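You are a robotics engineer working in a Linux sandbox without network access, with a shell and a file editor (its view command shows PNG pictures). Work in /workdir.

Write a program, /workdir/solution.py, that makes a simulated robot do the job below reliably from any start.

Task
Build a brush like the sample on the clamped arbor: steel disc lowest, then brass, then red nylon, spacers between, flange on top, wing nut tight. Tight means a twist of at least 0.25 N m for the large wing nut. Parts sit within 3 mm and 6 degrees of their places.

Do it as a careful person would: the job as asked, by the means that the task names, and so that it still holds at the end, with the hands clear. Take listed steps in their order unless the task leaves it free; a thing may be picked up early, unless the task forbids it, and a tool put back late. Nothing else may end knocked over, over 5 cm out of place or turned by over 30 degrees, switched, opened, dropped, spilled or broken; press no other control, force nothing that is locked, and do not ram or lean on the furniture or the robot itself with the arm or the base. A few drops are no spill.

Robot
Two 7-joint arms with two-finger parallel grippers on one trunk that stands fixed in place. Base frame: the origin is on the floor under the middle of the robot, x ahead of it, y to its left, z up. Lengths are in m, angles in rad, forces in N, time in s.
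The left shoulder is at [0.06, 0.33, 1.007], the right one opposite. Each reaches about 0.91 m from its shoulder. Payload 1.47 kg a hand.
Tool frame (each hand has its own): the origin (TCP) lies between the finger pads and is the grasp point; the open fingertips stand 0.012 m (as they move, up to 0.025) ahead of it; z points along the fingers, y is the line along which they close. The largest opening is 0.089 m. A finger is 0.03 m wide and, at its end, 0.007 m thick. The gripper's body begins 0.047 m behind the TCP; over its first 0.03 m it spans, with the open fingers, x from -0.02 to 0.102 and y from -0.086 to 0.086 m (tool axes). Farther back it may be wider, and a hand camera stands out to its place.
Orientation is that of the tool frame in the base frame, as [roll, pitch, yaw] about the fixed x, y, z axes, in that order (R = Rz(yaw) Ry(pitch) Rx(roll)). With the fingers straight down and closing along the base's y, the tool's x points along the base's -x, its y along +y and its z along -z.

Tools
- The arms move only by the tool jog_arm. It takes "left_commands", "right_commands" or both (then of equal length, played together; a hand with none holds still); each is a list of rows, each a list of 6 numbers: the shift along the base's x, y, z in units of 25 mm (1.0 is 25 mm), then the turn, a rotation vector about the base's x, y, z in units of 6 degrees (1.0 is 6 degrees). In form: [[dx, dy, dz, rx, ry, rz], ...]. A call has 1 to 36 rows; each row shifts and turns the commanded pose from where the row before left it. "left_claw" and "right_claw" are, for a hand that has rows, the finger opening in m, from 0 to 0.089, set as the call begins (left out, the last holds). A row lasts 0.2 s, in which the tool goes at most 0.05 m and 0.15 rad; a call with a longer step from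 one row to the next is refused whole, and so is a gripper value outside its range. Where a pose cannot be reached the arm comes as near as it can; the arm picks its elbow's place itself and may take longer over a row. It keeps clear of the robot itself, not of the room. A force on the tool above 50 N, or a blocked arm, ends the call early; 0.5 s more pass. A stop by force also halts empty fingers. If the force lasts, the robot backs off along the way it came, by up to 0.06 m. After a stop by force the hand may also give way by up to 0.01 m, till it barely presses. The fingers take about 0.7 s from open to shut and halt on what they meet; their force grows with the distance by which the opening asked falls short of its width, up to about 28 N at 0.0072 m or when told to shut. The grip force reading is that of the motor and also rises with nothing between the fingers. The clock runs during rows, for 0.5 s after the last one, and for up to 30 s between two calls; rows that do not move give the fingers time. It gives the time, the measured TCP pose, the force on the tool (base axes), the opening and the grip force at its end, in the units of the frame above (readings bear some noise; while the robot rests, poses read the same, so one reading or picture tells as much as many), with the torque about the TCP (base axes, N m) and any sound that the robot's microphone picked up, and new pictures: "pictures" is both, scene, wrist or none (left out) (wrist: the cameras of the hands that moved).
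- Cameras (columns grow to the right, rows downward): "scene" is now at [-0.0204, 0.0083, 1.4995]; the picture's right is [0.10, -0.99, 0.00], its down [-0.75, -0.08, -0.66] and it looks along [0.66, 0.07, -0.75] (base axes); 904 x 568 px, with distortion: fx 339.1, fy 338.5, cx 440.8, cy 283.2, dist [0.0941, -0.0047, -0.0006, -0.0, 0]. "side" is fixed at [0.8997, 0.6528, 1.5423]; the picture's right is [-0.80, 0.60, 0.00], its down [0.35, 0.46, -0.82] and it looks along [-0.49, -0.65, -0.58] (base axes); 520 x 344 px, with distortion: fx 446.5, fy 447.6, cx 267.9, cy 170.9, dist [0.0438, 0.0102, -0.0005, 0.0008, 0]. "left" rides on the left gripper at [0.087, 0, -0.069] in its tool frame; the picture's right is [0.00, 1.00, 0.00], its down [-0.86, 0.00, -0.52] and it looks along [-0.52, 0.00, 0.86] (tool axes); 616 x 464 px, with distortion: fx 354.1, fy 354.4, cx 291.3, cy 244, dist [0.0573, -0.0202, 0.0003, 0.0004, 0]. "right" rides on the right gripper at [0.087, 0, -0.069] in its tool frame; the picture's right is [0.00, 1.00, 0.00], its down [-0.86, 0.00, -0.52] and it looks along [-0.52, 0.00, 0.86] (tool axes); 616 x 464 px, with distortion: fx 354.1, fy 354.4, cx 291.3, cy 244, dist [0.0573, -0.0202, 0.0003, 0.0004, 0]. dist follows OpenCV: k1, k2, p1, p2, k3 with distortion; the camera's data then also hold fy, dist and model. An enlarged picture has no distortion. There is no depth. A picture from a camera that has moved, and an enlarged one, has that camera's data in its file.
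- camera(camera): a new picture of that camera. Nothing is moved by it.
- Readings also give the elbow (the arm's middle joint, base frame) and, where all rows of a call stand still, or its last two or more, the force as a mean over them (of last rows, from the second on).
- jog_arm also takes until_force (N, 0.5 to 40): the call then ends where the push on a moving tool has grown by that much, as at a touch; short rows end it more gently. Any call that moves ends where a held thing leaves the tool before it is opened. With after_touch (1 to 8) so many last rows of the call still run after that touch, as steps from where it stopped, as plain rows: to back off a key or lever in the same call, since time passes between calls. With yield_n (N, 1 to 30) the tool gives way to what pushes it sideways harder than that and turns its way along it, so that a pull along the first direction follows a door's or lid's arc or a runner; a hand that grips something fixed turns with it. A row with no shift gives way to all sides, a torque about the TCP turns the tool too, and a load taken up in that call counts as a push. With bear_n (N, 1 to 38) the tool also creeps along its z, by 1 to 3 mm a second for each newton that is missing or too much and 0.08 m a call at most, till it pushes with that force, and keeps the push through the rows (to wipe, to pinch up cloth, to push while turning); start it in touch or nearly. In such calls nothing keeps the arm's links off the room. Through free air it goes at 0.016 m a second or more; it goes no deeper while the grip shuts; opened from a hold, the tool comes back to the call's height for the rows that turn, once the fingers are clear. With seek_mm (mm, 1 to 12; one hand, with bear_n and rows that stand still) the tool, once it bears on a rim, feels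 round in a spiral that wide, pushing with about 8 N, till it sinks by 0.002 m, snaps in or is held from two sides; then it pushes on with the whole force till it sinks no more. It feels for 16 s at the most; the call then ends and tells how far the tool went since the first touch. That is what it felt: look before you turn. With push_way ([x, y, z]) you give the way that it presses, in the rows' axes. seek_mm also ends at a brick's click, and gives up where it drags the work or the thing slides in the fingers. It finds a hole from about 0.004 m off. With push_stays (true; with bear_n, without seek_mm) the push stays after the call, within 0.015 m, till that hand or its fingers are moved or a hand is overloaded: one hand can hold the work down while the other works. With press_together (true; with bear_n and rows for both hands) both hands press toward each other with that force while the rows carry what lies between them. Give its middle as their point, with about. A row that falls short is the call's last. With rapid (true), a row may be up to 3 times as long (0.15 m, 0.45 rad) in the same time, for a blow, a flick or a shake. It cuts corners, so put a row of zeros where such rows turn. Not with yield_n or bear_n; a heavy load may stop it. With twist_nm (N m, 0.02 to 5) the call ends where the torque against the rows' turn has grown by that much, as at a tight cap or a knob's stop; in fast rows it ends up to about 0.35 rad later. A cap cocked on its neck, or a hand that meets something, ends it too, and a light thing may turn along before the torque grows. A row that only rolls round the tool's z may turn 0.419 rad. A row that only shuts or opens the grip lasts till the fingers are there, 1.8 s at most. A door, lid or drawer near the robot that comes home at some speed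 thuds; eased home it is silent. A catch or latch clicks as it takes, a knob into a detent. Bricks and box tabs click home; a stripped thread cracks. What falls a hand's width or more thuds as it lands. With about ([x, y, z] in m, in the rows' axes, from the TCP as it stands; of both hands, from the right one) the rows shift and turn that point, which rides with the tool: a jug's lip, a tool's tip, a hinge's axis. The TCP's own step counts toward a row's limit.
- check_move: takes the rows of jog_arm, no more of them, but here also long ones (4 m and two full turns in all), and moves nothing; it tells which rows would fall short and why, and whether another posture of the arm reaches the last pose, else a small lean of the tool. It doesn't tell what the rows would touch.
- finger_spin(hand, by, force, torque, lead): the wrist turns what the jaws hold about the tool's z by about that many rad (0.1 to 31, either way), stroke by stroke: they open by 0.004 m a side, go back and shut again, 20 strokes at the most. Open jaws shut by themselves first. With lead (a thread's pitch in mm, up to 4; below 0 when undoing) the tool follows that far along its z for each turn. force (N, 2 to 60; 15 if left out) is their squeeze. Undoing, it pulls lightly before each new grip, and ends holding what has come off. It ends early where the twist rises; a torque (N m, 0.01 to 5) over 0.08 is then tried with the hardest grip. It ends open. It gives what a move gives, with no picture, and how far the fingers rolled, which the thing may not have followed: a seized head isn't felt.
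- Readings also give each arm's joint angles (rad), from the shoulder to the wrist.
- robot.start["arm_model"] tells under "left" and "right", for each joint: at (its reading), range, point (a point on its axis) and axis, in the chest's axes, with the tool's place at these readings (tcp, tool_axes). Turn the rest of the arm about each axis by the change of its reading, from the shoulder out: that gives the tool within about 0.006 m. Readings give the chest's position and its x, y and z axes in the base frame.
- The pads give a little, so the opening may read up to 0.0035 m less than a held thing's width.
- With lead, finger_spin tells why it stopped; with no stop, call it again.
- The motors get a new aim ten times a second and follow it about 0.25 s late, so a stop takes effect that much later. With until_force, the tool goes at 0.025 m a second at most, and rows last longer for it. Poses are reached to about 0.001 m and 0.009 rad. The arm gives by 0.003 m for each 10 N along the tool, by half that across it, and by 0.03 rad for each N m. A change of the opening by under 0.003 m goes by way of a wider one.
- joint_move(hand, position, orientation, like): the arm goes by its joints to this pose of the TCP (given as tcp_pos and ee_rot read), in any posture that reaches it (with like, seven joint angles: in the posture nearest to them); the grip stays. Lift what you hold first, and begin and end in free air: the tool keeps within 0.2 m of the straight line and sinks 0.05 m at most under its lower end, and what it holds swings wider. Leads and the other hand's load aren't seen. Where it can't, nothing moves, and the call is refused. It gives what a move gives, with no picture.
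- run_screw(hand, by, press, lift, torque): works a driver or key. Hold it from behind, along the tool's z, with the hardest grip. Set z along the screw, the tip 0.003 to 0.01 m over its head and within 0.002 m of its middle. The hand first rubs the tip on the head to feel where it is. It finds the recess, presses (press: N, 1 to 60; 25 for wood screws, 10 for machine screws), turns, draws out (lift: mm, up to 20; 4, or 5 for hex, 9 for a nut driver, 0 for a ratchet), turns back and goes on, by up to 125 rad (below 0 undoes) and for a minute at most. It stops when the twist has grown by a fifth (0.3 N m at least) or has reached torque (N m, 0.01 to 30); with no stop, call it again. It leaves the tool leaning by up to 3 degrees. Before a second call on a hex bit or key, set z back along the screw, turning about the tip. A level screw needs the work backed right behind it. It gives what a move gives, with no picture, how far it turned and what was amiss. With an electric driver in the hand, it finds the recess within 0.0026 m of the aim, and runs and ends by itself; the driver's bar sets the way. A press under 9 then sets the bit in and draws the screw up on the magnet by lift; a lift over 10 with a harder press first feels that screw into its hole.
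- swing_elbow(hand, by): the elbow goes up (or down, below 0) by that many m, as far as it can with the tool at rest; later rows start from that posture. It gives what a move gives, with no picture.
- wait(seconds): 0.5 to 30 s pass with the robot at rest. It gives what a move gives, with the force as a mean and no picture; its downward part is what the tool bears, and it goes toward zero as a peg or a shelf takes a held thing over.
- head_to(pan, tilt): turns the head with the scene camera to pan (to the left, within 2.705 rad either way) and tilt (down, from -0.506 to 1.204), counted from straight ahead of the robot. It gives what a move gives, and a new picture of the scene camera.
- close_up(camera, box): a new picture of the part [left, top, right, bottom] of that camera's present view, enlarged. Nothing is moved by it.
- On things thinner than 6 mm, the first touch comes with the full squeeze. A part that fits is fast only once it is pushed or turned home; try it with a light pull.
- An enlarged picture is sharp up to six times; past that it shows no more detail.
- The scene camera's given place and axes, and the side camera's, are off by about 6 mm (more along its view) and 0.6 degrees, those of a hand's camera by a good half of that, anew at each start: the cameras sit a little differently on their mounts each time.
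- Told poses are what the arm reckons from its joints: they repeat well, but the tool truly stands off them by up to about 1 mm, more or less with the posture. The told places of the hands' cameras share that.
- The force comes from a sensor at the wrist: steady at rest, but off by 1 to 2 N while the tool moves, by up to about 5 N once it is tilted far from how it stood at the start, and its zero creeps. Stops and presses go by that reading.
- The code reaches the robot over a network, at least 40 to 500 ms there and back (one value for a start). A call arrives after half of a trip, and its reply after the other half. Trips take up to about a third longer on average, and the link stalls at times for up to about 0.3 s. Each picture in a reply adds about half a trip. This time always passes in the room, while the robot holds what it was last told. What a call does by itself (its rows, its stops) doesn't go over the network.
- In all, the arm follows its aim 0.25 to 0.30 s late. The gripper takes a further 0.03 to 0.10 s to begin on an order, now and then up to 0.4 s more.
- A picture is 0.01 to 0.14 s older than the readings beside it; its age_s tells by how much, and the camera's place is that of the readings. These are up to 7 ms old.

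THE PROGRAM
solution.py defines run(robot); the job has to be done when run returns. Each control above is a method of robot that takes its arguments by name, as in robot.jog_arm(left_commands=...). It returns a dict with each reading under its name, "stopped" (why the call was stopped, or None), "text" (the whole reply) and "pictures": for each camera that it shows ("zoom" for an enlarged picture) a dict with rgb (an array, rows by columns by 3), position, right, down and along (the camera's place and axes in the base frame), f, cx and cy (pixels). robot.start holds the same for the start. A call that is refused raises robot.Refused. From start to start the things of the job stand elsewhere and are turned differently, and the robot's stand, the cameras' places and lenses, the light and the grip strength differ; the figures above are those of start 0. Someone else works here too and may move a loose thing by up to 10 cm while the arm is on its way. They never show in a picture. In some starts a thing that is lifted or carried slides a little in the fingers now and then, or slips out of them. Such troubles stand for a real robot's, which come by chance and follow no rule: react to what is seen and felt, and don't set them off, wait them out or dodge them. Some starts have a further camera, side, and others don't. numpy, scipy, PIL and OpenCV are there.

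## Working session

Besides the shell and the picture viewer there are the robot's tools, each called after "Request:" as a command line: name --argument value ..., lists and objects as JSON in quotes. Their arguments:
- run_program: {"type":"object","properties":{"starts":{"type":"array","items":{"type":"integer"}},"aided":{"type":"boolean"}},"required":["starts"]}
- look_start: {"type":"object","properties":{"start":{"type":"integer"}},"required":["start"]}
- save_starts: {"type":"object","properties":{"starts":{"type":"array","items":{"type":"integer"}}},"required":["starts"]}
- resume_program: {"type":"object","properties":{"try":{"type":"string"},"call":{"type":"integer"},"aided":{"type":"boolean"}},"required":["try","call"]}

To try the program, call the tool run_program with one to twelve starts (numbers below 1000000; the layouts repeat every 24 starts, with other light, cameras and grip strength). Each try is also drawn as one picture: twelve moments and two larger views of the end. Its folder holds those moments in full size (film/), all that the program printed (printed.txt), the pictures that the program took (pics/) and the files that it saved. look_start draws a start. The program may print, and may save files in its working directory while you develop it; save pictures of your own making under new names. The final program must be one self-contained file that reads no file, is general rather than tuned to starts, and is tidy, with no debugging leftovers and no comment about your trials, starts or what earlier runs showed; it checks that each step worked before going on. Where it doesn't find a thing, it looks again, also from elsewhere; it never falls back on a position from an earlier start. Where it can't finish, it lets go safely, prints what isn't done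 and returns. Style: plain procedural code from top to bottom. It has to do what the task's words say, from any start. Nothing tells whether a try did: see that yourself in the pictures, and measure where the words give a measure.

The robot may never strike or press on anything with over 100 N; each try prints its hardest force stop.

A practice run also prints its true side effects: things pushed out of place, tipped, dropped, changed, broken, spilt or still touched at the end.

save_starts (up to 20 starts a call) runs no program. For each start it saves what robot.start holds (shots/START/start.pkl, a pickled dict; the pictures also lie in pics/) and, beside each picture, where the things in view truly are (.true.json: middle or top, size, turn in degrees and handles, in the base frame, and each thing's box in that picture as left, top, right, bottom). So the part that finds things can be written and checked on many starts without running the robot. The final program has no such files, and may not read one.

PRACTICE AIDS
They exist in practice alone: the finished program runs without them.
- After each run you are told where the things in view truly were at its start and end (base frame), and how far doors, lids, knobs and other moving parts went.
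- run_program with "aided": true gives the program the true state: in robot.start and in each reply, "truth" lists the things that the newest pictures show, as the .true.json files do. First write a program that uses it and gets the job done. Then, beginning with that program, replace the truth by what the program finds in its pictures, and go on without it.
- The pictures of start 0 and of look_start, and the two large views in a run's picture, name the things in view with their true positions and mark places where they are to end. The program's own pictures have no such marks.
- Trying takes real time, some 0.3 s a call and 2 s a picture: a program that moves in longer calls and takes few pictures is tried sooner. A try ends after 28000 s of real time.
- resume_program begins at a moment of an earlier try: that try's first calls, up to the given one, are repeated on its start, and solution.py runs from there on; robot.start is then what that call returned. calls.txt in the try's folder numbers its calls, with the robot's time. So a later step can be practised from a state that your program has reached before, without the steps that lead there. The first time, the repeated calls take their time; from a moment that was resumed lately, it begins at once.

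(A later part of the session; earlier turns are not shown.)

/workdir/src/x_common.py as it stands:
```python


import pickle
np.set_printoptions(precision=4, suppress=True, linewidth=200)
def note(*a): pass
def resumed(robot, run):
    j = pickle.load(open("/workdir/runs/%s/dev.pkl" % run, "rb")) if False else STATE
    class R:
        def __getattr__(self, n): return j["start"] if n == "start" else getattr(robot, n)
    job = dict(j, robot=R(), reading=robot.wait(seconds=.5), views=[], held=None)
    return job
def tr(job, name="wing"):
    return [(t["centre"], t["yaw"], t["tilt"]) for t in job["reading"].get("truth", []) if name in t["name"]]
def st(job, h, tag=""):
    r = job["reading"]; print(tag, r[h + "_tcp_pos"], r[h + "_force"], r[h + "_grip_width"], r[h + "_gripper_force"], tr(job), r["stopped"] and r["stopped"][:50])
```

```bash
cd /workdir && ls && cat mk.sh mkx.sh && wc -l src/* && cat src/p0_head.py src/p1_move.py src/p2_see.py
```

```text
cal0.pkl
cal_try.py
dev.py
dv.py
exp_base.py
geo.py
geo2.py
jv.py
lib.py
mk.sh
mkx.sh
mont.py
pics
pk.py
runs
shots
sil.py
solution.py
src
start0
summ.py
t1.py
t2.py
t3.py
t4.py
#!/bin/bash
cd /workdir
if [ "$1" = final ]; then cat src/p[0-9]*.py | grep -v '^ *note(' > solution.py; else cat src/p[0-9]*.py src/devtail.py > solution.py; fi
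python3 -c "import solution" && python3 -m pyflakes solution.py 2>/dev/null; wc -l solution.py
#!/bin/bash
# mkx.sh run  < experiment code
cd /workdir
cat src/p[0-9]*.py src/x_common.py > solution.py
python3 - "$1" >> solution.py <<'PY'
import pickle,sys,base64
j=pickle.load(open(f'/workdir/runs/{sys.argv[1]}/dev.pkl','rb')); j.pop('all'); j['start'].pop('truth',None); j['start'].pop('text',None)
print("import base64\nSTATE = pickle.loads(base64.b64decode(%r))"%base64.b64encode(pickle.dumps(j)))
PY
cat >> solution.py
python3 -c "import solution"
   33 src/collect.py
   40 src/devtail.py
   27 src/p0_head.py
  122 src/p1_move.py
  139 src/p2_see.py
  123 src/p3_find.py
  109 src/p4_survey.py
  152 src/p5_pick.py
  202 src/p6_build.py
   15 src/x_common.py
  962 total
"""Builds the brush on the clamped arbor and tightens its wing nut.

Lengths are in metres and angles in radians. A height counts from the bench top, a z from the floor.
A hand's heading is the direction, seen from above, in which its camera stands out from the tool.
A step that goes wrong raises RuntimeError; it is then tried anew from a fresh look.
"""
import itertools

import cv2
import numpy as np
from scipy.optimize import least_squares
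from scipy.spatial.transform import Rotation

OTHER = {"left": "right", "right": "left"}
OPEN = 0.0888
ARM_LENGTH, TOOL_LENGTH, WRIST_OFFSET = 0.646, 0.2468, 0.076
TRAVEL_HEIGHT = 0.19

SHAFT_TOP, COLLAR_TOP, COLLAR_RADIUS, BORE_RADIUS = 0.121, 0.050, 0.017, 0.0054
STACK = ["steel", "spacer", "brass", "spacer", "nylon", "flange"]
DISC = {"width": 0.052, "thickness": 0.010, "circles": [0.0135, 0.025], "opening": 0.066}
PARTS = {"steel": DISC, "brass": DISC, "nylon": DISC,
         "spacer": {"width": 0.022, "thickness": 0.009, "circles": [0.011], "opening": 0.036},
         "flange": {"width": 0.034, "thickness": 0.008, "circles": [0.017], "opening": 0.048},
         "nut": {"width": 0.019, "thickness": 0.010, "circles": [0.0093], "opening": 0.044}}
THREAD_PITCH, NUT_DEPTH = 0.0015, 0.028
FINAL_TWIST = 0.45


# ---------------------------------------------------------------- moving

def wrap(angle):
    return (angle + np.pi) % (2 * np.pi) - np.pi


def direction(angle):
    return np.stack([np.cos(angle), np.sin(angle)], -1)


def bearing(vector):
    return np.arctan2(vector[1], vector[0])


def reading(job, hand, name):
    return np.array(job["reading"][hand + "_" + name], float)


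def over_bench(job, place, height):
    return np.array([place[0], place[1], job["bench"] + height])


def fingertip(opening):
    """How far the fingertips stand ahead of the TCP."""
    return np.interp(opening, [0, 0.02, 0.035, 0.05, 0.07, OPEN], [0.0244, 0.0255, 0.0247, 0.0232, 0.019, 0.0123])


def attitude(heading, lean):
    """The tool's orientation: fingers down, then tipped by the rotation vector lean."""
    return Rotation.from_rotvec(lean) * Rotation.from_euler("xyz", [np.pi, 0, heading])


def tool_pose(job, hand):
    """Position, heading and lean of the tool as measured."""
    turn = Rotation.from_euler("xyz", reading(job, hand, "ee_rot"))
    lean = np.cross([0, 0, -1], turn.apply([0, 0, 1]))
    lean /= np.sinc(np.arccos(np.clip(-turn.apply([0, 0, 1])[2], -1, 1)) / np.pi)
    return reading(job, hand, "tcp_pos"), bearing((Rotation.from_rotvec(-lean) * turn).apply([1, 0, 0])), lean


def shoulder(job, hand):
    start = job["robot"].start
    return np.array(start["chest position"]) + np.array(start["arm_model"][hand]["point"][0]) @ start["chest axes"]


def lean_needed(job, hand, position):
    """The least outward lean of the tool with which the arm reaches the position."""
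    offset = position - shoulder(job, hand)
    lean = np.arange(0, 1.2, 0.004)
    out = np.hypot(*offset[:2]) - TOOL_LENGTH * np.sin(lean) - WRIST_OFFSET * np.cos(lean)
    up = offset[2] + TOOL_LENGTH * np.cos(lean) - WRIST_OFFSET * np.sin(lean)
    return lean[np.hypot(out, up) < ARM_LENGTH].min(initial=lean[-1])


def outward(job, hand, place):
    return bearing(place[:2] - shoulder(job, hand)[:2])


def middle_heading(job, hand):
    """The heading at which the last joint stands in the middle of its range."""
    model = job["robot"].start["arm_model"][hand]
    sense = np.sign(np.dot(model["axis"][6], model["tool_axes"][2]))
    return tool_pose(job, hand)[1] + sense * reading(job, hand, "joint angles")[6]


def jog(job, hand, rows, claw=None, **options):
    """Plays rows of shifts (m) and turns (rad); tells whether the call was stopped."""
    options[hand + "_commands"] = (np.reshape(rows, (-1, 6)) / np.repeat([0.025, np.radians(6)], 3)).tolist()
    if claw is not None:
        options[hand + "_claw"] = float(claw)
    job["reading"] = job["robot"].jog_arm(**options)
    return job["reading"]["stopped"] is not None


def rest(job, hand, rows=3, claw=None, **options):
    return jog(job, hand, np.zeros((rows, 6)), claw, **options)


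def move(job, hand, position, heading=None, lean=0.0, step=0.03, claw=None, **options):
    """Goes straight to the position, leaning outward by lean or as far as the reach demands."""
    start, first_heading, first_lean = tool_pose(job, hand)
    middle = middle_heading(job, hand)
    heading = first_heading if heading is None else middle + wrap(heading - middle)
    lean = max(lean, lean_needed(job, hand, position)) * np.append(direction(outward(job, hand, position) - np.pi / 2), 0)
    turn = abs(heading - first_heading) + np.linalg.norm(lean - first_lean)
    count = int(max(np.linalg.norm(position - start) / step, turn / 0.14)) + 1
    turns = [attitude(first_heading + share * (heading - first_heading), first_lean + share * (lean - first_lean))
             for share in np.linspace(0, 1, count + 1)]
    rows = [np.append((position - start) / count, (after * before.inv()).as_rotvec())
            for before, after in zip(turns, turns[1:])] + [np.zeros(6)] * 2
    return any(jog(job, hand, rows[first:first + 36], claw, **options) for first in range(0, len(rows), 36))


def go(job, hand, position, heading=None, lean=0.0, tolerance=0.005, **options):
    """Moves through free air and corrects until the tool stands within the tolerance."""
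    for _ in range(4):
        if move(job, hand, position, heading, lean, **options):
            raise RuntimeError("the %s arm was stopped on its way" % hand)
        miss = np.linalg.norm(tool_pose(job, hand)[0] - position)
        if miss < tolerance:
            break
    if miss > max(tolerance, 0.003):
        raise RuntimeError("the %s arm does not reach %s" % (hand, position.round(3)))


def rise(job, hand):
    """Lifts the tool straight up over everything that stands on the bench."""
    position = tool_pose(job, hand)[0]
    if position[2] < job["bench"] + TRAVEL_HEIGHT - 0.01:
        move(job, hand, over_bench(job, position, TRAVEL_HEIGHT), step=0.02)


def park(job, hand):
    """Takes the hand aside, out of the other arm's way and out of the head's view."""
    rise(job, hand)
    base = shoulder(job, hand)
    side = np.sign(base[1] - shoulder(job, OTHER[hand])[1])
    place = base + [0.27, 0.12 * side, 0.21]
    if np.linalg.norm(tool_pose(job, hand)[0] - place) > 0.02:
        go(job, hand, place, outward(job, hand, place) - side, tolerance=0.05)


# ---------------------------------------------------------------- pictures

def make_view(picture, name):
    """A picture without distortion, together with its camera's data."""
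    lens = np.array([[picture["f"], 0, picture["cx"]], [0, picture.get("fy", picture["f"]), picture["cy"]], [0, 0, 1]])
    rgb = np.ascontiguousarray(picture["rgb"], np.uint8)
    seen = np.pad(np.ones(np.subtract(rgb.shape[:2], 6), np.uint8), 3)
    if picture.get("dist") is not None:
        rgb, seen = (cv2.undistort(image, lens, np.array(picture["dist"], float)) for image in (rgb, seen))
    axes = Rotation.from_matrix(np.stack([picture["right"], picture["down"], picture["along"]], 1)).as_matrix()
    return {"name": name, "rgb": rgb, "seen": seen, "lens": lens, "axes": axes, "position": np.array(picture["position"], float)}


def camera_pose(job, view):
    """Place and axes of the view's camera, corrected by what is known of its mount."""
    mount = job["mount"].get(view["name"], np.zeros(6))
    return view["position"] + view["axes"] @ mount[:3], view["axes"] @ Rotation.from_rotvec(mount[3:]).as_matrix()


def project(job, view, points):
    """Pixels and depths of points in the view."""
    position, axes = camera_pose(job, view)
    scaled = (points - position) @ axes @ view["lens"].T
    depth = np.maximum(scaled[..., 2], 1e-3)
    return scaled[..., :2] / depth[..., None], depth


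def sample(image, pixels):
    pixels = np.atleast_2d(np.clip(pixels[..., 0], -9, 9999)), np.atleast_2d(np.clip(pixels[..., 1], -9, 9999))
    return cv2.remap(image, *np.float32(pixels), cv2.INTER_LINEAR)


def look(job, hand):
    """A new view from the hand's camera, with the fingers masked out and the bench's usual colour noted."""
    view = make_view(job["robot"].camera(camera=hand)["pictures"][hand], hand)
    position, heading, lean = tool_pose(job, hand)
    opening = reading(job, hand, "grip_width")
    inner, tip = opening / 2, fingertip(opening)
    for side in (-1, 1):
        finger = (-0.018, 0.018), (side * (inner - 0.003), side * (inner + 0.013)), (tip - 0.05, tip + 0.003)
        linkage = (-0.012, 0.012), (side * inner, side * 0.09), (-0.06, tip - 0.045)
        for block in (finger, linkage):
            corners = position + attitude(heading, lean).apply(list(itertools.product(*block)))
            cv2.fillConvexPoly(view["seen"], cv2.convexHull(np.int32(project(job, view, corners)[0])), 0)
    colours = np.log(np.float32(view["rgb"][view["seen"] > 0][::7]) + 10)
    warmth = colours[:, 0] - colours[:, 1]
    view["tint"] = np.median(colours[warmth >= min(0.1, warmth.max())], 0)
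    return view


def grid(centre, z, half, cell):
    """Points of a level square around the centre: x grows with the column, y with the row."""
    steps = np.arange(-round(half / cell), round(half / cell) + 1) * cell
    x, y = np.meshgrid(centre[0] + steps, centre[1] + steps)
    return np.stack([x, y, np.full_like(x, z)], -1)


def laid_out(job, view, points):
    """The view's logarithmic colours at a grid of points, and where it sees them."""
    pixels = project(job, view, points)[0]
    return np.log(np.float32(sample(view["rgb"], pixels)) + 10), sample(view["seen"], pixels) > 0


def grain(job, view, points):
    """The fine pattern of a surface, for matching it between views."""
    colours, seen = laid_out(job, view, points)
    grey = colours.mean(2)
    return np.clip(cv2.GaussianBlur(grey, (0, 0), 1.2) - cv2.GaussianBlur(grey, (0, 0), 6), -0.12, 0.12) * seen, seen


def head_aim(view, z):
    along = view["axes"][:, 2]
    return (view["position"] + along * (z - view["position"][2]) / along[2])[:2]


def rough_bench(job, views):
    """The height at which the head's and the hands' views agree best."""
    def agreement(z):
        patterns = [grain(job, view, grid(head_aim(views[0], z), z, 0.3, 0.003))[0] for view in views]
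        return sum(cv2.matchTemplate(one, other[6:-6, 6:-6], cv2.TM_CCORR).max()
                   for one, other in itertools.combinations(patterns, 2))
    return max(np.arange(0.7, 1.0, 0.01), key=agreement)


def summit(scores):
    """Column and row of the highest score, refined between the cells; None on the border."""
    row, column = np.unravel_index(scores.argmax(), scores.shape)
    if not (0 < row < scores.shape[0] - 1 and 0 < column < scores.shape[1] - 1):
        return None
    lines = scores[row, column - 1:column + 2], scores[row - 1:row + 2, column]
    return np.array([column, row]) + [(a - c) / (2 * (a + c - 2 * b) - 1e-9) for a, b, c in lines]


def matched_patches(one, other, search):
    """Cells of one pattern and the cells of the other that show the same patch."""
    half, pairs = 18, []
    edge = half + search
    for row, column in itertools.product(range(edge, len(one[0]) - edge, 25), repeat=2):
        patch = np.s_[row - half:row + half + 1, column - half:column + half + 1]
        if one[1][patch].all() and other[1][patch].all():
            scores = cv2.matchTemplate(other[0][row - edge:row + edge + 1, column - edge:column + edge + 1],
                                       one[0][patch], cv2.TM_CCOEFF_NORMED)
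            top = summit(scores) if scores.max() > 0.75 else None
            if top is not None:
                pairs.append([(column, row), top + (column - search, row - search)])
    return np.reshape(pairs, (-1, 2, 2))


def calibrate(job, hand, centre):
    """Fits the camera's mount and the bench height so that the bench's grain agrees in all views."""
    views = [view for view in job["views"] if view["name"] == hand]
    for cell, search in ((0.002, 14), (0.001, 8), (0.001, 3)):
        points = grid(centre, job["bench"], 0.25, cell)
        patterns = [grain(job, view, points) for view in views]
        rays = []
        for pair in itertools.combinations(range(len(views)), 2):
            cells = matched_patches(patterns[pair[0]], patterns[pair[1]], search)
            places = points[0, 0] + np.pad(cells * cell, ((0, 0), (0, 0), (0, 1)))
            poses = [camera_pose(job, views[index]) for index in pair]
            rays.append([(index, (places[:, k] - poses[k][0]) @ poses[k][1]) for k, index in enumerate(pair)])

        def misses(guess):
            poses = [camera_pose({"mount": {hand: guess[:6]}}, view) for view in views]

            def landing(index, ray):
                ray = ray @ poses[index][1].T
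                return poses[index][0][:2] + ray[:, :2] * (guess[6] - poses[index][0][2]) / ray[:, 2:]
            return np.concatenate([(landing(*one) - landing(*other)).ravel() / cell for one, other in rays])

        def costs(guess):
            softened = np.arcsinh(misses(guess) / 0.3) * 0.6
            return np.append(softened * np.sqrt(10 * len(views) / max(len(softened), 1)), guess[:6] / 0.005)

        fit = least_squares(costs, np.append(job["mount"].get(hand, np.zeros(6)), job["bench"]), x_scale=0.003)
        job["mount"][hand], job["bench"] = fit.x[:6], fit.x[6]
    if np.sum(np.abs(misses(fit.x)) < 0.5) < 40:
        raise RuntimeError("the %s camera does not make out the bench" % hand)
```

```bash
cd /workdir && cat src/p3_find.py src/p4_survey.py
```

```text
# ---------------------------------------------------------------- finding things

def ring_kernel(inner, outer, cell):
    """Weights that average over a ring, and the bearing of each weight."""
    x, y = np.moveaxis(grid((0, 0), 0, outer + cell, cell)[..., :2], -1, 0)
    radius = np.hypot(x, y)
    weights = np.clip(np.minimum(radius - inner, outer - radius) / cell + 0.5, 0, 1)
    return np.float32(weights / weights.sum()), np.float32(np.arctan2(y, x))


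def ring_mean(image, inner, outer, cell):
    return cv2.filter2D(np.float32(image), -1, ring_kernel(inner, outer, cell)[0], borderType=cv2.BORDER_CONSTANT)


def edge_field(colours, seen, cell):
    """Edges as complex numbers: twice the bearing across the edge, and a strength up to one."""
    smooth = cv2.GaussianBlur(colours, (0, 0), 0.0006 / cell)
    slope = (np.gradient(smooth, axis=1) + 1j * np.gradient(smooth, axis=0)) * 0.001 / cell
    return (slope ** 2).sum(2) / ((np.abs(slope) ** 2).sum(2) + 0.02) * cv2.erode(np.uint8(seen), np.ones((5, 5)))


def circle_score(edges, radius, cell):
    """How much of a circle of that radius the edges draw around each cell."""
    weights, angle = ring_kernel(radius - 0.0007, radius + 0.0007, cell)
    return (cv2.filter2D(np.float32(edges.real), -1, weights * np.cos(2 * angle), borderType=cv2.BORDER_CONSTANT)
            + cv2.filter2D(np.float32(edges.imag), -1, weights * np.sin(2 * angle), borderType=cv2.BORDER_CONSTANT))


def merged(job, views, points, cell):
    """Edges and colours (set against the bench's) of a level grid, averaged over the views that see it."""
    edges, colours, count = 0, 0, 0
    for view in views:
        layer, seen = laid_out(job, view, points)
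        edges = edges + edge_field(layer, seen, cell)
        colours = colours + (layer - view["tint"]) * seen[..., None]
        count = count + seen
    return edges / np.maximum(count, 1), colours / np.maximum(count, 1)[..., None], count


def find_arbor(job, centre, half):
    """The arbor's axis: a round collar above a small blue base. None if no view shows it."""
    cell = 0.001
    points = grid(centre, job["bench"] + COLLAR_TOP, half, cell)
    collar = circle_score(merged(job, job["views"], points, cell)[0], COLLAR_RADIUS, cell)
    colours = merged(job, job["views"], points - [0, 0, 0.03], cell)[1]
    blue = np.clip((colours[..., 1] - colours[..., 0] - 0.22) / 0.2, 0, 1)
    base = ring_mean(blue, 0.018, 0.030, cell) - 1.5 * ring_mean(blue, 0.056, 0.075, cell)
    scores = np.maximum(collar, 0) * np.maximum(base, 0)
    top = summit(scores) if scores.max() > 0.15 else None
    return None if top is None else points[0, 0, :2] + top * cell


def find_circles(job, views, centre, height, radii, reach):
    """The common middle of circles at that height within reach of the centre, and how plainly they show."""
    cell = 0.0003
    points = grid(centre, job["bench"] + height, max(radii) + reach + 0.003, cell)
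    edges = merged(job, views, points, cell)[0]
    scores = np.mean([circle_score(edges, radius, cell) for radius in radii], 0)
    scores[np.linalg.norm(points[..., :2] - centre[:2], axis=2) > reach] = -1
    return points[0, 0, :2] + summit(scores) * cell, scores.max()


def find_parts(job, view):
    """The loose parts that the view shows lying flat near the arbor, as (kind, place)."""
    cell = 0.0007
    points = grid(view["position"], job["bench"] + 0.009, 0.3, cell)
    edges, colours, _ = merged(job, [view], points, cell)
    bristles, hub = ring_mean(colours, 0.015, 0.023, cell), ring_mean(colours, 0.007, 0.009, cell)
    red, yellow = bristles[..., 0] - bristles[..., 1], bristles[..., 1] - bristles[..., 2]
    rims = {kind: circle_score(edges, PARTS[kind]["circles"][-1], cell) for kind in ("spacer", "flange", "nut")}
    disc = 1.4 * circle_score(edges, DISC["circles"][-1], cell)
    rims.update(nylon=disc * (red > 0.2), brass=disc * (yellow > 0.2), steel=disc * (red < -0.12))
    hollow = hub.mean(2) > ring_mean(colours, 0, 0.004, cell).mean(2)
    colourless = np.abs(hub[..., 1] - hub[..., 0] - 0.22) < 0.14
    from_arbor = np.linalg.norm(points[..., :2] - job["arbor"], axis=2)
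    scores = np.clip(circle_score(edges, BORE_RADIUS, cell), 0, 1) * np.clip(np.max(list(rims.values()), 0), 0, 1)
    scores *= hollow & colourless & (from_arbor > 0.035) & (from_arbor < 0.365)
    found = []
    while scores.max() > 0.25:
        row, column = np.unravel_index(scores.argmax(), scores.shape)
        found.append((max(rims, key=lambda kind: rims[kind][row, column]), points[row, column, :2]))
        cv2.circle(scores, (int(column), int(row)), int(0.016 / cell), 0, -1)
    return found


def note_parts(job, view):
    """Brings the list of loose parts up to date with the view; returns those that it shows."""
    found = find_parts(job, view)
    job["parts"] = found + [(kind, place) for kind, place in job["parts"]
                            if not laid_out(job, view, grid(place, job["bench"], 0.02, 0.01))[1].all()
                            and all(np.linalg.norm(place - other) > 0.02 for _, other in found)]
    return found


def wing_bearing(job, view, place, foot):
    """The direction of the nut's wings: where the most grey metal stands out from the hub."""
    points = grid(place, job["bench"] + foot + 0.016, 0.022, 0.0005)
    colours = merged(job, [view], points, 0.0005)[1]
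    x, y = np.moveaxis(points[..., :2] - place, -1, 0)
    grey = np.clip((colours[..., 2] - colours[..., 0]) / 0.3, 0, 1) * (np.abs(np.hypot(x, y) - 0.018) < 0.003)
    return max(np.arange(0, np.pi, 0.03), key=lambda wings: np.sum(grey * np.cos(np.arctan2(y, x) - wings) ** 40))


def find_sample(job, centre):
    """The place of the sample brush, known by its red disc high above the bench; None if it is not near."""
    cell = 0.002
    points = grid(centre, job["bench"] + 0.095, 0.3, cell)
    colours = merged(job, job["views"], points, cell)[1]
    red = np.clip((colours[..., 0] - colours[..., 1] - 0.1) / 0.3, 0, 1)
    scores = ring_mean(red, 0.019, 0.025, cell) - 0.5 * ring_mean(red, 0.030, 0.036, cell)
    scores *= np.linalg.norm(points[..., :2] - job["arbor"], axis=2) > 0.06
    return points.reshape(-1, 3)[scores.argmax(), :2] if scores.max() > 0.3 else None


def clutter(job, views, points, cell):
    """Which cells of a grid on the bench show something other than bare bench."""
    edges, colours, count = merged(job, views, points, cell)
    tint = np.diff(cv2.GaussianBlur(np.float32(colours), (0, 0), 0.0015 / cell), axis=2)
    odd = (np.abs(tint[..., 0]) > 0.15) | (tint[..., 1] < -0.3) | (np.abs(edges) > 0.4)
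    _, labels, sizes, _ = cv2.connectedComponentsWithStats(np.uint8(odd))
    return odd & (sizes[labels, cv2.CC_STAT_AREA] * cell ** 2 > 6e-5), count > 0


# ---------------------------------------------------------------- looking around

def look_down(job, hand, place, height=TRAVEL_HEIGHT):
    """A view from straight above the place, or from as near to that as the arm gets."""
    rise(job, hand)
    base = shoulder(job, hand)[:2]
    heading = outward(job, hand, place)
    distance = np.clip(np.linalg.norm(place - base) - 0.045, 0.33, 0.68)
    go(job, hand, over_bench(job, base + distance * direction(heading), height), heading, 0.5, 0.03, claw=OPEN)
    job["views"].append(look(job, hand))
    return job["views"][-1]


def places_around(centre, offsets):
    """Places at the given (ahead, left) offsets from the centre, as seen from the robot."""
    return [centre + ahead * direction(bearing(centre)) + left * direction(bearing(centre) + np.pi / 2)
            for ahead, left in offsets]


def overview(job, hand, centre):
    """A row of views across the centre; they tell the bench's height."""
    views = [look_down(job, hand, place, 0.28) for place in places_around(centre, [(0, -0.14), (0, 0), (0, 0.14)])]
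    calibrate(job, hand, centre)
    return views


def circle_round(job, hand, place):
    """Views of the place from all sides; they tell how the camera sits on the hand."""
    views = [look_down(job, hand, place)]
    position = over_bench(job, place, TRAVEL_HEIGHT)
    go(job, hand, position)
    middle = middle_heading(job, hand)
    for turn in (-2.4, -1.2, 0.0, 1.2, 2.4):
        go(job, hand, position, middle + turn)
        views.append(look(job, hand))
    job["views"] += views[1:]
    calibrate(job, hand, place)
    job["bench_for"][hand] = job["bench"]
    return views


def use_hand(job, hand, place):
    """Hands the bench over to this arm, whose camera is measured near the place if it is not yet."""
    if job["hand"] != hand:
        park(job, OTHER[hand])
        job["hand"] = hand
    if hand not in job["bench_for"]:
        if hand not in job["mount"]:
            overview(job, hand, place)
        circle_round(job, hand, place)
    job["bench"] = job["bench_for"][hand]


def reaches(job, hand, place):
    """Whether the upright hand can take a part from that place on the bench."""
    far_enough = np.linalg.norm(place - shoulder(job, hand)[:2]) > 0.25
    return far_enough and lean_needed(job, hand, over_bench(job, place, 0.04)) == 0


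def nearer_hand(job, place):
    return min(OTHER, key=lambda hand: np.linalg.norm(shoulder(job, hand)[:2] - place))


def survey(job):
    """Finds the bench, the arbor and the parts, and picks the arm that builds the brush."""
    views = [make_view(job["robot"].start["pictures"][name], name) for name in ("scene", "left", "right")]
    job["bench"] = rough_bench(job, views)
    aim = head_aim(views[0], job["bench"])
    for centre in places_around(aim, [(0, 0), (0, -0.25), (0, 0.25), (0.15, 0), (-0.15, 0)]):
        job["hand"] = nearer_hand(job, centre)
        park(job, OTHER[job["hand"]])
        try:
            overview(job, job["hand"], centre)
        except RuntimeError as setback:
            print("Looking elsewhere:", setback)
            continue
        job["arbor"] = find_arbor(job, centre, 0.35)
        if job["arbor"] is not None:
            break
    else:
        raise RuntimeError("the arbor is not to be seen")

    for view in job["views"]:
        note_parts(job, view)
    job["builder"] = min((job["hand"], OTHER[job["hand"]]), key=lambda hand: (
        lean_needed(job, hand, over_bench(job, job["arbor"], SHAFT_TOP + 0.045)),
        sum(not reaches(job, hand, place) for _, place in job["parts"])))
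    use_hand(job, job["builder"], job["arbor"])
    job["arbor"], plainness = find_circles(job, job["views"][-6:], job["arbor"], COLLAR_TOP, [COLLAR_RADIUS], 0.012)
    if plainness < 0.35:
        raise RuntimeError("the arbor's collar is not to be made out")


def seek_part(job, kind):
    """Where a part of this kind was last seen; if nowhere, both hands search the bench for it."""
    lookouts = places_around(job["arbor"], [(-0.05, 0), (0, -0.17), (0, 0.17), (0.1, 0), (-0.12, -0.15),
                                            (-0.12, 0.15), (0.08, -0.3), (0.08, 0.3), (-0.1, -0.32), (-0.1, 0.32)])
    searches = [(job["builder"], lookout) for lookout in lookouts]
    searches += [(hand, lookout) for hand in OTHER for lookout in lookouts if hand == nearer_hand(job, lookout)]
    while not any(other == kind for other, _ in job["parts"]):
        if not searches:
            raise LookupError("no %s part is to be seen on the bench" % kind)
        hand, lookout = searches.pop(0)
        use_hand(job, hand, lookout)
        note_parts(job, look_down(job, hand, lookout, 0.24))
    return min((place for other, place in job["parts"] if other == kind),
               key=lambda place: lean_needed(job, job["builder"], over_bench(job, place, 0.1)))
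```

```bash
cd /workdir && cat src/p5_pick.py src/p6_build.py src/devtail.py src/x_common.py
```

```text
# ---------------------------------------------------------------- taking and laying down

def hand_blocks(opening):
    """The hand as boxes in the tool frame: (least x, greatest x, greatest |y|, greatest z); the fingers first."""
    return [(-0.0155, 0.0155, opening / 2 + 0.013, 0.025), (-0.008, 0.008, 0.055 + 0.37 * opening, -0.025),
            (-0.030, 0.036, 0.052, -0.045), (-0.058, 0.0, 0.017, -0.083), (0.0, 0.112, 0.017, -0.064)]


def gaps(block, headings, offsets):
    """For each heading, the distance from the block to the nearest of the points at these offsets from the TCP."""
    x, y = direction(headings) @ offsets.T, direction(headings + np.pi / 2) @ offsets.T
    outside = np.maximum(0, np.maximum(block[0] - x, x - block[1])), np.maximum(0, np.abs(y) - block[2])
    return np.hypot(*outside).min(1, initial=1.0)


def posts(job, place):
    """The tall things near the place, as upright cylinders: (place, radius, height)."""
    found = [(job["arbor"], 0.006, SHAFT_TOP), (job["arbor"], 0.027 if job["built"] else COLLAR_RADIUS, stack_top(job))]
    brush = find_sample(job, place)
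    return found if brush is None else found + [(brush, 0.028, 0.13), (brush, 0.044, 0.03)]


def stack_top(job):
    return COLLAR_TOP + sum(PARTS[kind]["thickness"] for kind in job["built"])


def heading_costs(job, view, place, kind, headings):
    """How near the hand comes to anything else when it stands over a part at the place with each heading."""
    blocks, costs = hand_blocks(PARTS[kind]["opening"]), 0
    for middle, radius, height in posts(job, place):
        for block in blocks:
            if 0.022 - block[3] < height + 0.005:
                costs = costs + np.exp((radius - gaps(block, headings, np.array([middle - place]))) / 0.005)
    points = grid(place, job["bench"] + 0.008, 0.13, 0.001)
    offsets = points[clutter(job, [view], points, 0.001)[0], :2][::3] - place
    offsets = offsets[np.linalg.norm(offsets, axis=1) > (0.03 if kind == "nut" else PARTS[kind]["width"] / 2 + 0.009)]
    for block, weight in zip(blocks, (0.7, 0.04, 0.02, 0.0, 0.02)):
        costs = costs + weight * np.exp(-gaps(block, headings, offsets) / 0.004)
    return costs


def choose_heading(job, hand, view, place, kind):
    """The heading that leaves the most room; the nut's wings have to lie between the fingers."""
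    turns = np.arange(-2.7, 2.71, 0.06)
    headings = middle_heading(job, hand) + turns
    costs = heading_costs(job, view, place, kind, headings) + 0.003 * turns ** 2
    if kind == "nut":
        askew = np.abs(wrap(2 * (headings - wing_bearing(job, view, place, 0.0))) / 2)
        costs += askew ** 2 + 100 * (askew > 0.7)
    for spot, heading in job["blocked"]:
        if np.linalg.norm(spot - place) < 0.01:
            costs += 0.8 * np.cos(headings - heading) ** 8
    return headings[costs.argmin()]


def holds(job, hand, kind):
    return -0.0035 < reading(job, hand, "grip_width") - PARTS[kind]["width"] < 0.0015


def squeeze(job, hand, kind):
    rest(job, hand, 1, claw=max(0.0, PARTS[kind]["width"] - 0.02))


def take(job, hand, kind, place):
    """Looks for the part around the place, grips it and lifts it."""
    part = PARTS[kind]
    for _ in range(3):
        view, expected = look_down(job, hand, place), place
        places = [spot for other, spot in note_parts(job, view) if other == kind]
        if not places:
            job["parts"] = [entry for entry in job["parts"] if np.linalg.norm(entry[1] - expected) > 0.01]
            raise RuntimeError("the %s part no longer lies where it was" % kind)
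        place = min(places, key=lambda spot: np.linalg.norm(spot - expected))
        if np.linalg.norm(place - expected) < 0.025:
            break
    if not reaches(job, hand, place) and hand != nearer_hand(job, place):
        raise RuntimeError("the %s part lies beyond the %s arm's reach" % (kind, hand))

    go(job, hand, over_bench(job, place, TRAVEL_HEIGHT), claw=part["opening"])
    heading = choose_heading(job, hand, view, place, kind)
    go(job, hand, over_bench(job, place, TRAVEL_HEIGHT), heading, tolerance=0.002)
    tip = fingertip(part["opening"])
    if not move(job, hand, over_bench(job, place, tip + 0.03), heading, step=0.005, until_force=4):
        place, plainness = find_circles(job, [look(job, hand)], place, part["thickness"],
                                        [BORE_RADIUS] + part["circles"], 0.005)
        if plainness < 0.35:
            raise RuntimeError("the %s part no longer lies under the hand" % kind)
        go(job, hand, over_bench(job, place, tip + 0.028), heading, tolerance=0.001)
        if not move(job, hand, over_bench(job, place, tip + 0.004), heading, step=0.005, until_force=4):
            move(job, hand, over_bench(job, place, tip - 0.006), heading, step=0.001, until_force=3)
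    foot = tool_pose(job, hand)[0][2] - tip
    if foot > job["bench"] + 0.005:
        job["blocked"].append((place, heading))
        raise RuntimeError("the hand met something on its way down to the %s part" % kind)

    move(job, hand, np.append(place, foot + fingertip(part["width"]) + 0.0015), heading)
    squeeze(job, hand, kind)
    if not holds(job, hand, kind):
        raise RuntimeError("the fingers did not close on the %s part" % kind)
    job["held"] = {"kind": kind, "from": place, "heading": heading, "depth": tool_pose(job, hand)[0][2] - foot}
    job["parts"] = [entry for entry in job["parts"] if np.linalg.norm(entry[1] - place) > 0.015]
    rise(job, hand)


def let_go(job, hand):
    """Opens just enough to free what is held and lifts the hand away."""
    if job["held"] is not None:
        rest(job, hand, 3, claw=PARTS[job["held"]["kind"]]["opening"])
        job["held"] = None
    rise(job, hand)


def lay_down(job, hand, place, heading):
    """Sets the held part on the bench."""
    kind, depth = job["held"]["kind"], job["held"]["depth"]
    go(job, hand, over_bench(job, place, TRAVEL_HEIGHT), heading)
    if not move(job, hand, over_bench(job, place, depth + 0.008), heading, step=0.005, until_force=4):
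        move(job, hand, over_bench(job, place, depth - 0.012), heading, step=0.001, until_force=3)
    let_go(job, hand)
    job["parts"].append((kind, place))


def free_spot(job, hand):
    """A bare spot of the bench that this hand and the building hand both reach."""
    cell = 0.002
    points = grid(job["arbor"], job["bench"] + 0.005, 0.26, cell)
    odd, seen = clutter(job, job["views"], points, cell)
    room = cv2.distanceTransform(np.uint8(seen & ~odd), cv2.DIST_L2, 5) * cell
    room, spots = room[::5, ::5].ravel(), points[::5, ::5, :2].reshape(-1, 2)
    for place, margin in [(place, 0.028) for _, place in job["parts"]] + [(post[0], 0.06) for post in posts(job, job["arbor"])]:
        room = np.minimum(room, np.linalg.norm(spots - place, axis=1) - margin)
    merits = np.minimum(room, 0.06) - 0.03 * np.linalg.norm(spots - job["arbor"], axis=1)
    for index in np.argsort(-merits):
        if room[index] > 0.03 and reaches(job, hand, spots[index]) and reaches(job, job["builder"], spots[index]):
            return spots[index]
    raise RuntimeError("there is no free spot to pass a part over")


def fetch(job, kind):
    """Gets a part into the building hand; one beyond its upright reach is first brought nearer."""
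    place = seek_part(job, kind)
    if not reaches(job, job["builder"], place):
        hand = nearer_hand(job, place)
        use_hand(job, hand, place)
        take(job, hand, kind, place)
        place = free_spot(job, hand)
        go(job, hand, over_bench(job, place, TRAVEL_HEIGHT), middle_heading(job, hand))
        lay_down(job, hand, place, choose_heading(job, hand, job["views"][-1], place, "steel"))
    use_hand(job, job["builder"], job["arbor"])
    take(job, job["builder"], kind, place)


# ---------------------------------------------------------------- building

def held_foot(job, hand):
    """The height of the held part's underside."""
    return tool_pose(job, hand)[0][2] - job["held"]["depth"] - job["bench"]


def thread_on(job, hand):
    """Brings the held part's bore over the shaft and lowers the part until it rests."""
    kind, depth = job["held"]["kind"], job["held"]["depth"]
    part = PARTS[kind]
    go(job, hand, over_bench(job, job["arbor"], TRAVEL_HEIGHT), middle_heading(job, hand))
    heading = middle_heading(job, hand)
    go(job, hand, over_bench(job, job["arbor"], SHAFT_TOP + depth + 0.017), heading)

    position = tool_pose(job, hand)[0]
    bore, plainness = find_circles(job, [look(job, hand)], position, held_foot(job, hand) + part["thickness"],
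                                   [BORE_RADIUS] + part["circles"], 0.012)
    note("held", kind, (bore - position[:2]) @ np.array([direction(heading), direction(heading + np.pi / 2)]).T * 1000, plainness, depth * 1000)
    if plainness < 0.3 or not holds(job, hand, kind):
        raise RuntimeError("the %s part does not sit straight in the fingers" % kind)

    place = job["arbor"] - (bore - position[:2])
    go(job, hand, over_bench(job, place, SHAFT_TOP + depth + 0.007), heading, tolerance=0.0007)
    seat = SHAFT_TOP - 0.006 if kind == "nut" else stack_top(job)
    move(job, hand, over_bench(job, place, SHAFT_TOP + depth - 0.012), heading, step=0.0015, until_force=4)
    for _ in range(3):
        if held_foot(job, hand) < SHAFT_TOP - 0.0035 and holds(job, hand, kind):
            move(job, hand, over_bench(job, tool_pose(job, hand)[0], seat + depth - 0.004), heading, step=0.003, until_force=4)
        note("seat", kind, (held_foot(job, hand) - seat) * 1000)
        if held_foot(job, hand) < seat + 0.0025 or not holds(job, hand, kind):
            return
        rest(job, hand, 4, bear_n=4, seek_mm=5)
        note("seek", (tool_pose(job, hand)[0][:2] - place) @ np.array([direction(heading), direction(heading + np.pi / 2)]).T * 1000, (held_foot(job, hand) - seat) * 1000)
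        if held_foot(job, hand) < seat + 0.0025:
            return
        if held_foot(job, hand) > SHAFT_TOP - 0.0035:
            raise RuntimeError("the %s part does not go onto the shaft" % kind)


def feel_top(job, hand, heading):
    """Presses lightly on the stack, a fingertip on either side of the shaft; returns the stack's height."""
    opening = 0.014
    tip = fingertip(opening)
    rise(job, hand)
    go(job, hand, over_bench(job, job["arbor"], TRAVEL_HEIGHT), heading, claw=opening)
    go(job, hand, over_bench(job, job["arbor"], SHAFT_TOP + tip + 0.025), heading, tolerance=0.0007)
    move(job, hand, over_bench(job, job["arbor"], stack_top(job) + tip + 0.001), heading, step=0.003, until_force=4)
    height = tool_pose(job, hand)[0][2] - tip - job["bench"]
    note("felt", (height - stack_top(job)) * 1000)
    rise(job, hand)
    return height


def recover(job):
    """Leaves whatever the working hand still holds where it is safe, and lifts the hand."""
    hand, held = job["hand"], job["held"]
    if held is not None and holds(job, hand, held["kind"]):
        on_shaft = np.linalg.norm(tool_pose(job, hand)[0][:2] - job["arbor"]) < 0.02
        if not (on_shaft and held_foot(job, hand) < SHAFT_TOP - 0.0035):
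            rise(job, hand)
            lay_down(job, hand, held["from"], held["heading"])
    elif held is None and reading(job, hand, "gripper_force") > 5:
        rest(job, hand, 3, claw=min(reading(job, hand, "grip_width") + 0.014, OPEN))
    let_go(job, hand)


def put_on(job, kind):
    """One try at bringing a part from the bench onto the shaft."""
    try:
        fetch(job, kind)
        thread_on(job, job["builder"])
        let_go(job, job["builder"])
    except RuntimeError as setback:
        print("Setback:", setback)
        recover(job)
    use_hand(job, job["builder"], job["arbor"])


def add_part(job, kind):
    """Puts a disc, a spacer or the flange on, until the stack has grown by its thickness."""
    hand = job["builder"]
    for _ in range(8):
        put_on(job, kind)
        growth = feel_top(job, hand, middle_heading(job, hand)) - stack_top(job)
        if abs(growth - PARTS[kind]["thickness"]) < 0.003:
            job["built"].append(kind)
            return
        if growth > 0.005:
            raise RuntimeError("the %s part does not lie flat on the stack" % kind)
    raise RuntimeError("the %s part could not be put on" % kind)


# ---------------------------------------------------------------- the wing nut

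def feel_nut(job, hand):
    """The height of the nut's foot on the shaft, or None; the hand is left above it, in line with its wings."""
    view = look_down(job, hand, job["arbor"])
    wings = wing_bearing(job, view, job["arbor"], stack_top(job) + 0.005)
    go(job, hand, over_bench(job, job["arbor"], TRAVEL_HEIGHT))
    middle = middle_heading(job, hand)
    note("wings", np.degrees(wings))
    foot = feel_top(job, hand, middle + wrap(2 * (wings - middle - 1)) / 2 + 1) - PARTS["nut"]["thickness"]
    return foot if foot > stack_top(job) - 0.004 else None


def regrip_nut(job, hand, foot, heading):
    """Opens past the wings, turns the hand to the heading and grips the hub, centred on the shaft."""
    rest(job, hand, 1, claw=0.062)
    go(job, hand, over_bench(job, job["arbor"], foot + NUT_DEPTH), heading, tolerance=0.0006)
    squeeze(job, hand, "nut")
    if not holds(job, hand, "nut"):
        raise RuntimeError("the fingers did not close on the nut's hub")


def turn_nut(job, hand, angle, drop=0.0, pause=0, **options):
    """Turns the gripped nut clockwise; tells whether the turn was stopped."""
    count = int(abs(angle) / 0.2) + 1
    return jog(job, hand, [[0, 0, -drop / count, 0, 0, -angle / count]] * count + [[0] * 6] * pause, **options)


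def run_nut_down(job, hand, foot):
    """Screws the nut down by half turns, pressing it into the thread at first, until it meets the flange."""
    middle = middle_heading(job, hand)
    for stroke in range(26):
        turn = wrap(tool_pose(job, hand)[1] - middle)
        turn += np.pi * (turn < -0.6)
        regrip_nut(job, hand, foot, middle + turn)
        angle = turn + 0.85
        if stroke < 3 and foot > SHAFT_TOP - 0.009:
            turn_nut(job, hand, angle, bear_n=4)
            foot -= THREAD_PITCH * angle / (2 * np.pi)
            note("pressed", (foot - stack_top(job)) * 1000, (tool_pose(job, hand)[0][2] - NUT_DEPTH - job["bench"] - stack_top(job)) * 1000)
            continue
        drop = min(THREAD_PITCH * angle / (2 * np.pi), foot - stack_top(job) + 0.0005)
        stopped = turn_nut(job, hand, angle, drop, twist_nm=0.12)
        foot -= drop
        note("stroke", (foot - stack_top(job)) * 1000, stopped)
        if stopped and foot < stack_top(job) + 0.003:
            return
    raise RuntimeError("the wing nut does not come down onto the flange")


def tighten_nut(job, hand):
    """Turns on in small steps until the twist, averaged over the last of them, is well past tight."""
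    twists, middle = [], middle_heading(job, hand)
    while len(twists) < 4 or np.mean(twists[-4:]) < FINAL_TWIST:
        if len(twists) > 120:
            raise RuntimeError("the wing nut does not get tight")
        position, heading, _ = tool_pose(job, hand)
        if wrap(heading - middle) < -2.7:
            regrip_nut(job, hand, position[2] - NUT_DEPTH - job["bench"], heading + np.pi)
        turn_nut(job, hand, 0.06, pause=3)
        twists.append(reading(job, hand, "ft_torque")[2])
    note("twists", np.round(twists, 2))
    turn_nut(job, hand, -0.14, pause=2)
    rest(job, hand, 1, claw=0.062)
    rise(job, hand)


def add_nut(job):
    """Sets the wing nut on the shaft and screws it on, until it is tight and sits on the flange."""
    hand, foot, tight = job["builder"], None, False
    for _ in range(10):
        if foot is None:
            put_on(job, "nut")
        else:
            try:
                rest(job, hand, 1, claw=0.062)
                move(job, hand, over_bench(job, job["arbor"], foot + NUT_DEPTH + 0.002), step=0.005, until_force=4)
                run_nut_down(job, hand, foot)
                tighten_nut(job, hand)
                tight = True
            except RuntimeError as setback:
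                print("Setback:", setback)
                recover(job)
        foot = feel_nut(job, hand)
        if tight and foot is not None and foot < stack_top(job) + 0.003:
            job["built"].append("nut")
            return
    raise RuntimeError("the wing nut could not be screwed on")


def run(robot):
    job = {"robot": robot, "reading": robot.start, "hand": None, "views": [], "mount": {}, "bench_for": {},
           "parts": [], "blocked": [], "held": None, "built": []}
    try:
        survey(job)
        for kind in STACK:
            add_part(job, kind)
        add_nut(job)
        print("The brush is built and its wing nut is tight.")
    except (RuntimeError, LookupError, robot.Refused) as failure:
        print("Not done: %s. Still missing: %s." % (failure, ", ".join((STACK + ["tight nut"])[len(job["built"]):])))
    try:
        if job["hand"] is not None:
            recover(job)
            park(job, job["hand"])
    except (RuntimeError, robot.Refused) as failure:
        print("The hand could not be taken clear:", failure)


import pickle, builtins, sys, traceback
np.set_printoptions(precision=2, suppress=True, linewidth=200)
DEV = {"n": 0, "job": None, "truth": {}, "all": []}
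def note(*a):
    a = [round(float(x), 2) if isinstance(x, (float, np.floating)) else x for x in a]
    builtins.print("[%d]" % DEV["n"], *a, file=open("log.txt", "a"))
def print(*a):
    builtins.print(*a); note("PRINT", *a)
_survey, _look, _run = survey, look, run
def survey(job):
    DEV["job"] = job; _survey(job)
    note("survey", job["builder"], job["bench"] * 1000, job["arbor"] * 1000, [k for k, _ in job["parts"]])
def look(job, hand):
    v = _look(job, hand)
    DEV["all"].append(dict(v, rgb=None, seen=None, n=DEV["n"], by=sys._getframe(1).f_code.co_name, truth=DEV.get("last"), bench=job["bench"], held=job["held"],
                           mount=job["mount"].get(hand), pose=tool_pose(job, hand), jpg=cv2.imencode(".png", v["rgb"])[1], mask=cv2.imencode(".png", v["seen"])[1]))
    return v
class Spy:
    def __init__(self, robot): self.r = robot
    def __getattr__(self, name):
        f = getattr(self.r, name)
        if name in ("start", "Refused"): return f
        def call(**k):
            DEV["n"] += 1
            r = f(**k)
            if r.get("truth") is not None: DEV["last"] = r["truth"]
            h = "left" if "left_commands" in k or k.get("hand") == "left" else "right"
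            if name not in ("camera", "close_up", "check_move"):
                extra = [l[:170] for l in r["text"].split("\n") if not l.startswith(("left_", "right_", "right j", "left j", "chest", "head", "time"))]
                builtins.print(DEV["n"], sys._getframe(3).f_code.co_name, h[0], r["time"], r[h + "_tcp_pos"], r[h + "_ee_rot"], "F", r[h + "_force"], "Tz", r[h + "_ft_torque"][2], "w", r[h + "_grip_width"], "q7", r[h + "_joint angles"][6],
                               {a: b for a, b in k.items() if "commands" not in a}, extra, file=open("moves.txt", "a"))
            return r
        return call
def run(robot):
    try: _run(Spy(robot))
    finally:
        job = DEV["job"]
        pickle.dump(dict({k: v for k, v in job.items() if k not in ("robot", "reading", "views")}, all=DEV["all"], start={k: v for k, v in robot.start.items() if k != "pictures"}), open("dev.pkl", "wb"))


import pickle
np.set_printoptions(precision=4, suppress=True, linewidth=200)
def note(*a): pass
def resumed(robot, run):
    j = pickle.load(open("/workdir/runs/%s/dev.pkl" % run, "rb")) if False else STATE
    class R:
        def __getattr__(self, n): return j["start"] if n == "start" else getattr(robot, n)
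    job = dict(j, robot=R(), reading=robot.wait(seconds=.5), views=[], held=None)
    return job
def tr(job, name="wing"):
    return [(t["centre"], t["yaw"], t["tilt"]) for t in job["reading"].get("truth", []) if name in t["name"]]
def st(job, h, tag=""):
    r = job["reading"]; print(tag, r[h + "_tcp_pos"], r[h + "_force"], r[h + "_grip_width"], r[h + "_gripper_force"], tr(job), r["stopped"] and r["stopped"][:50])
```

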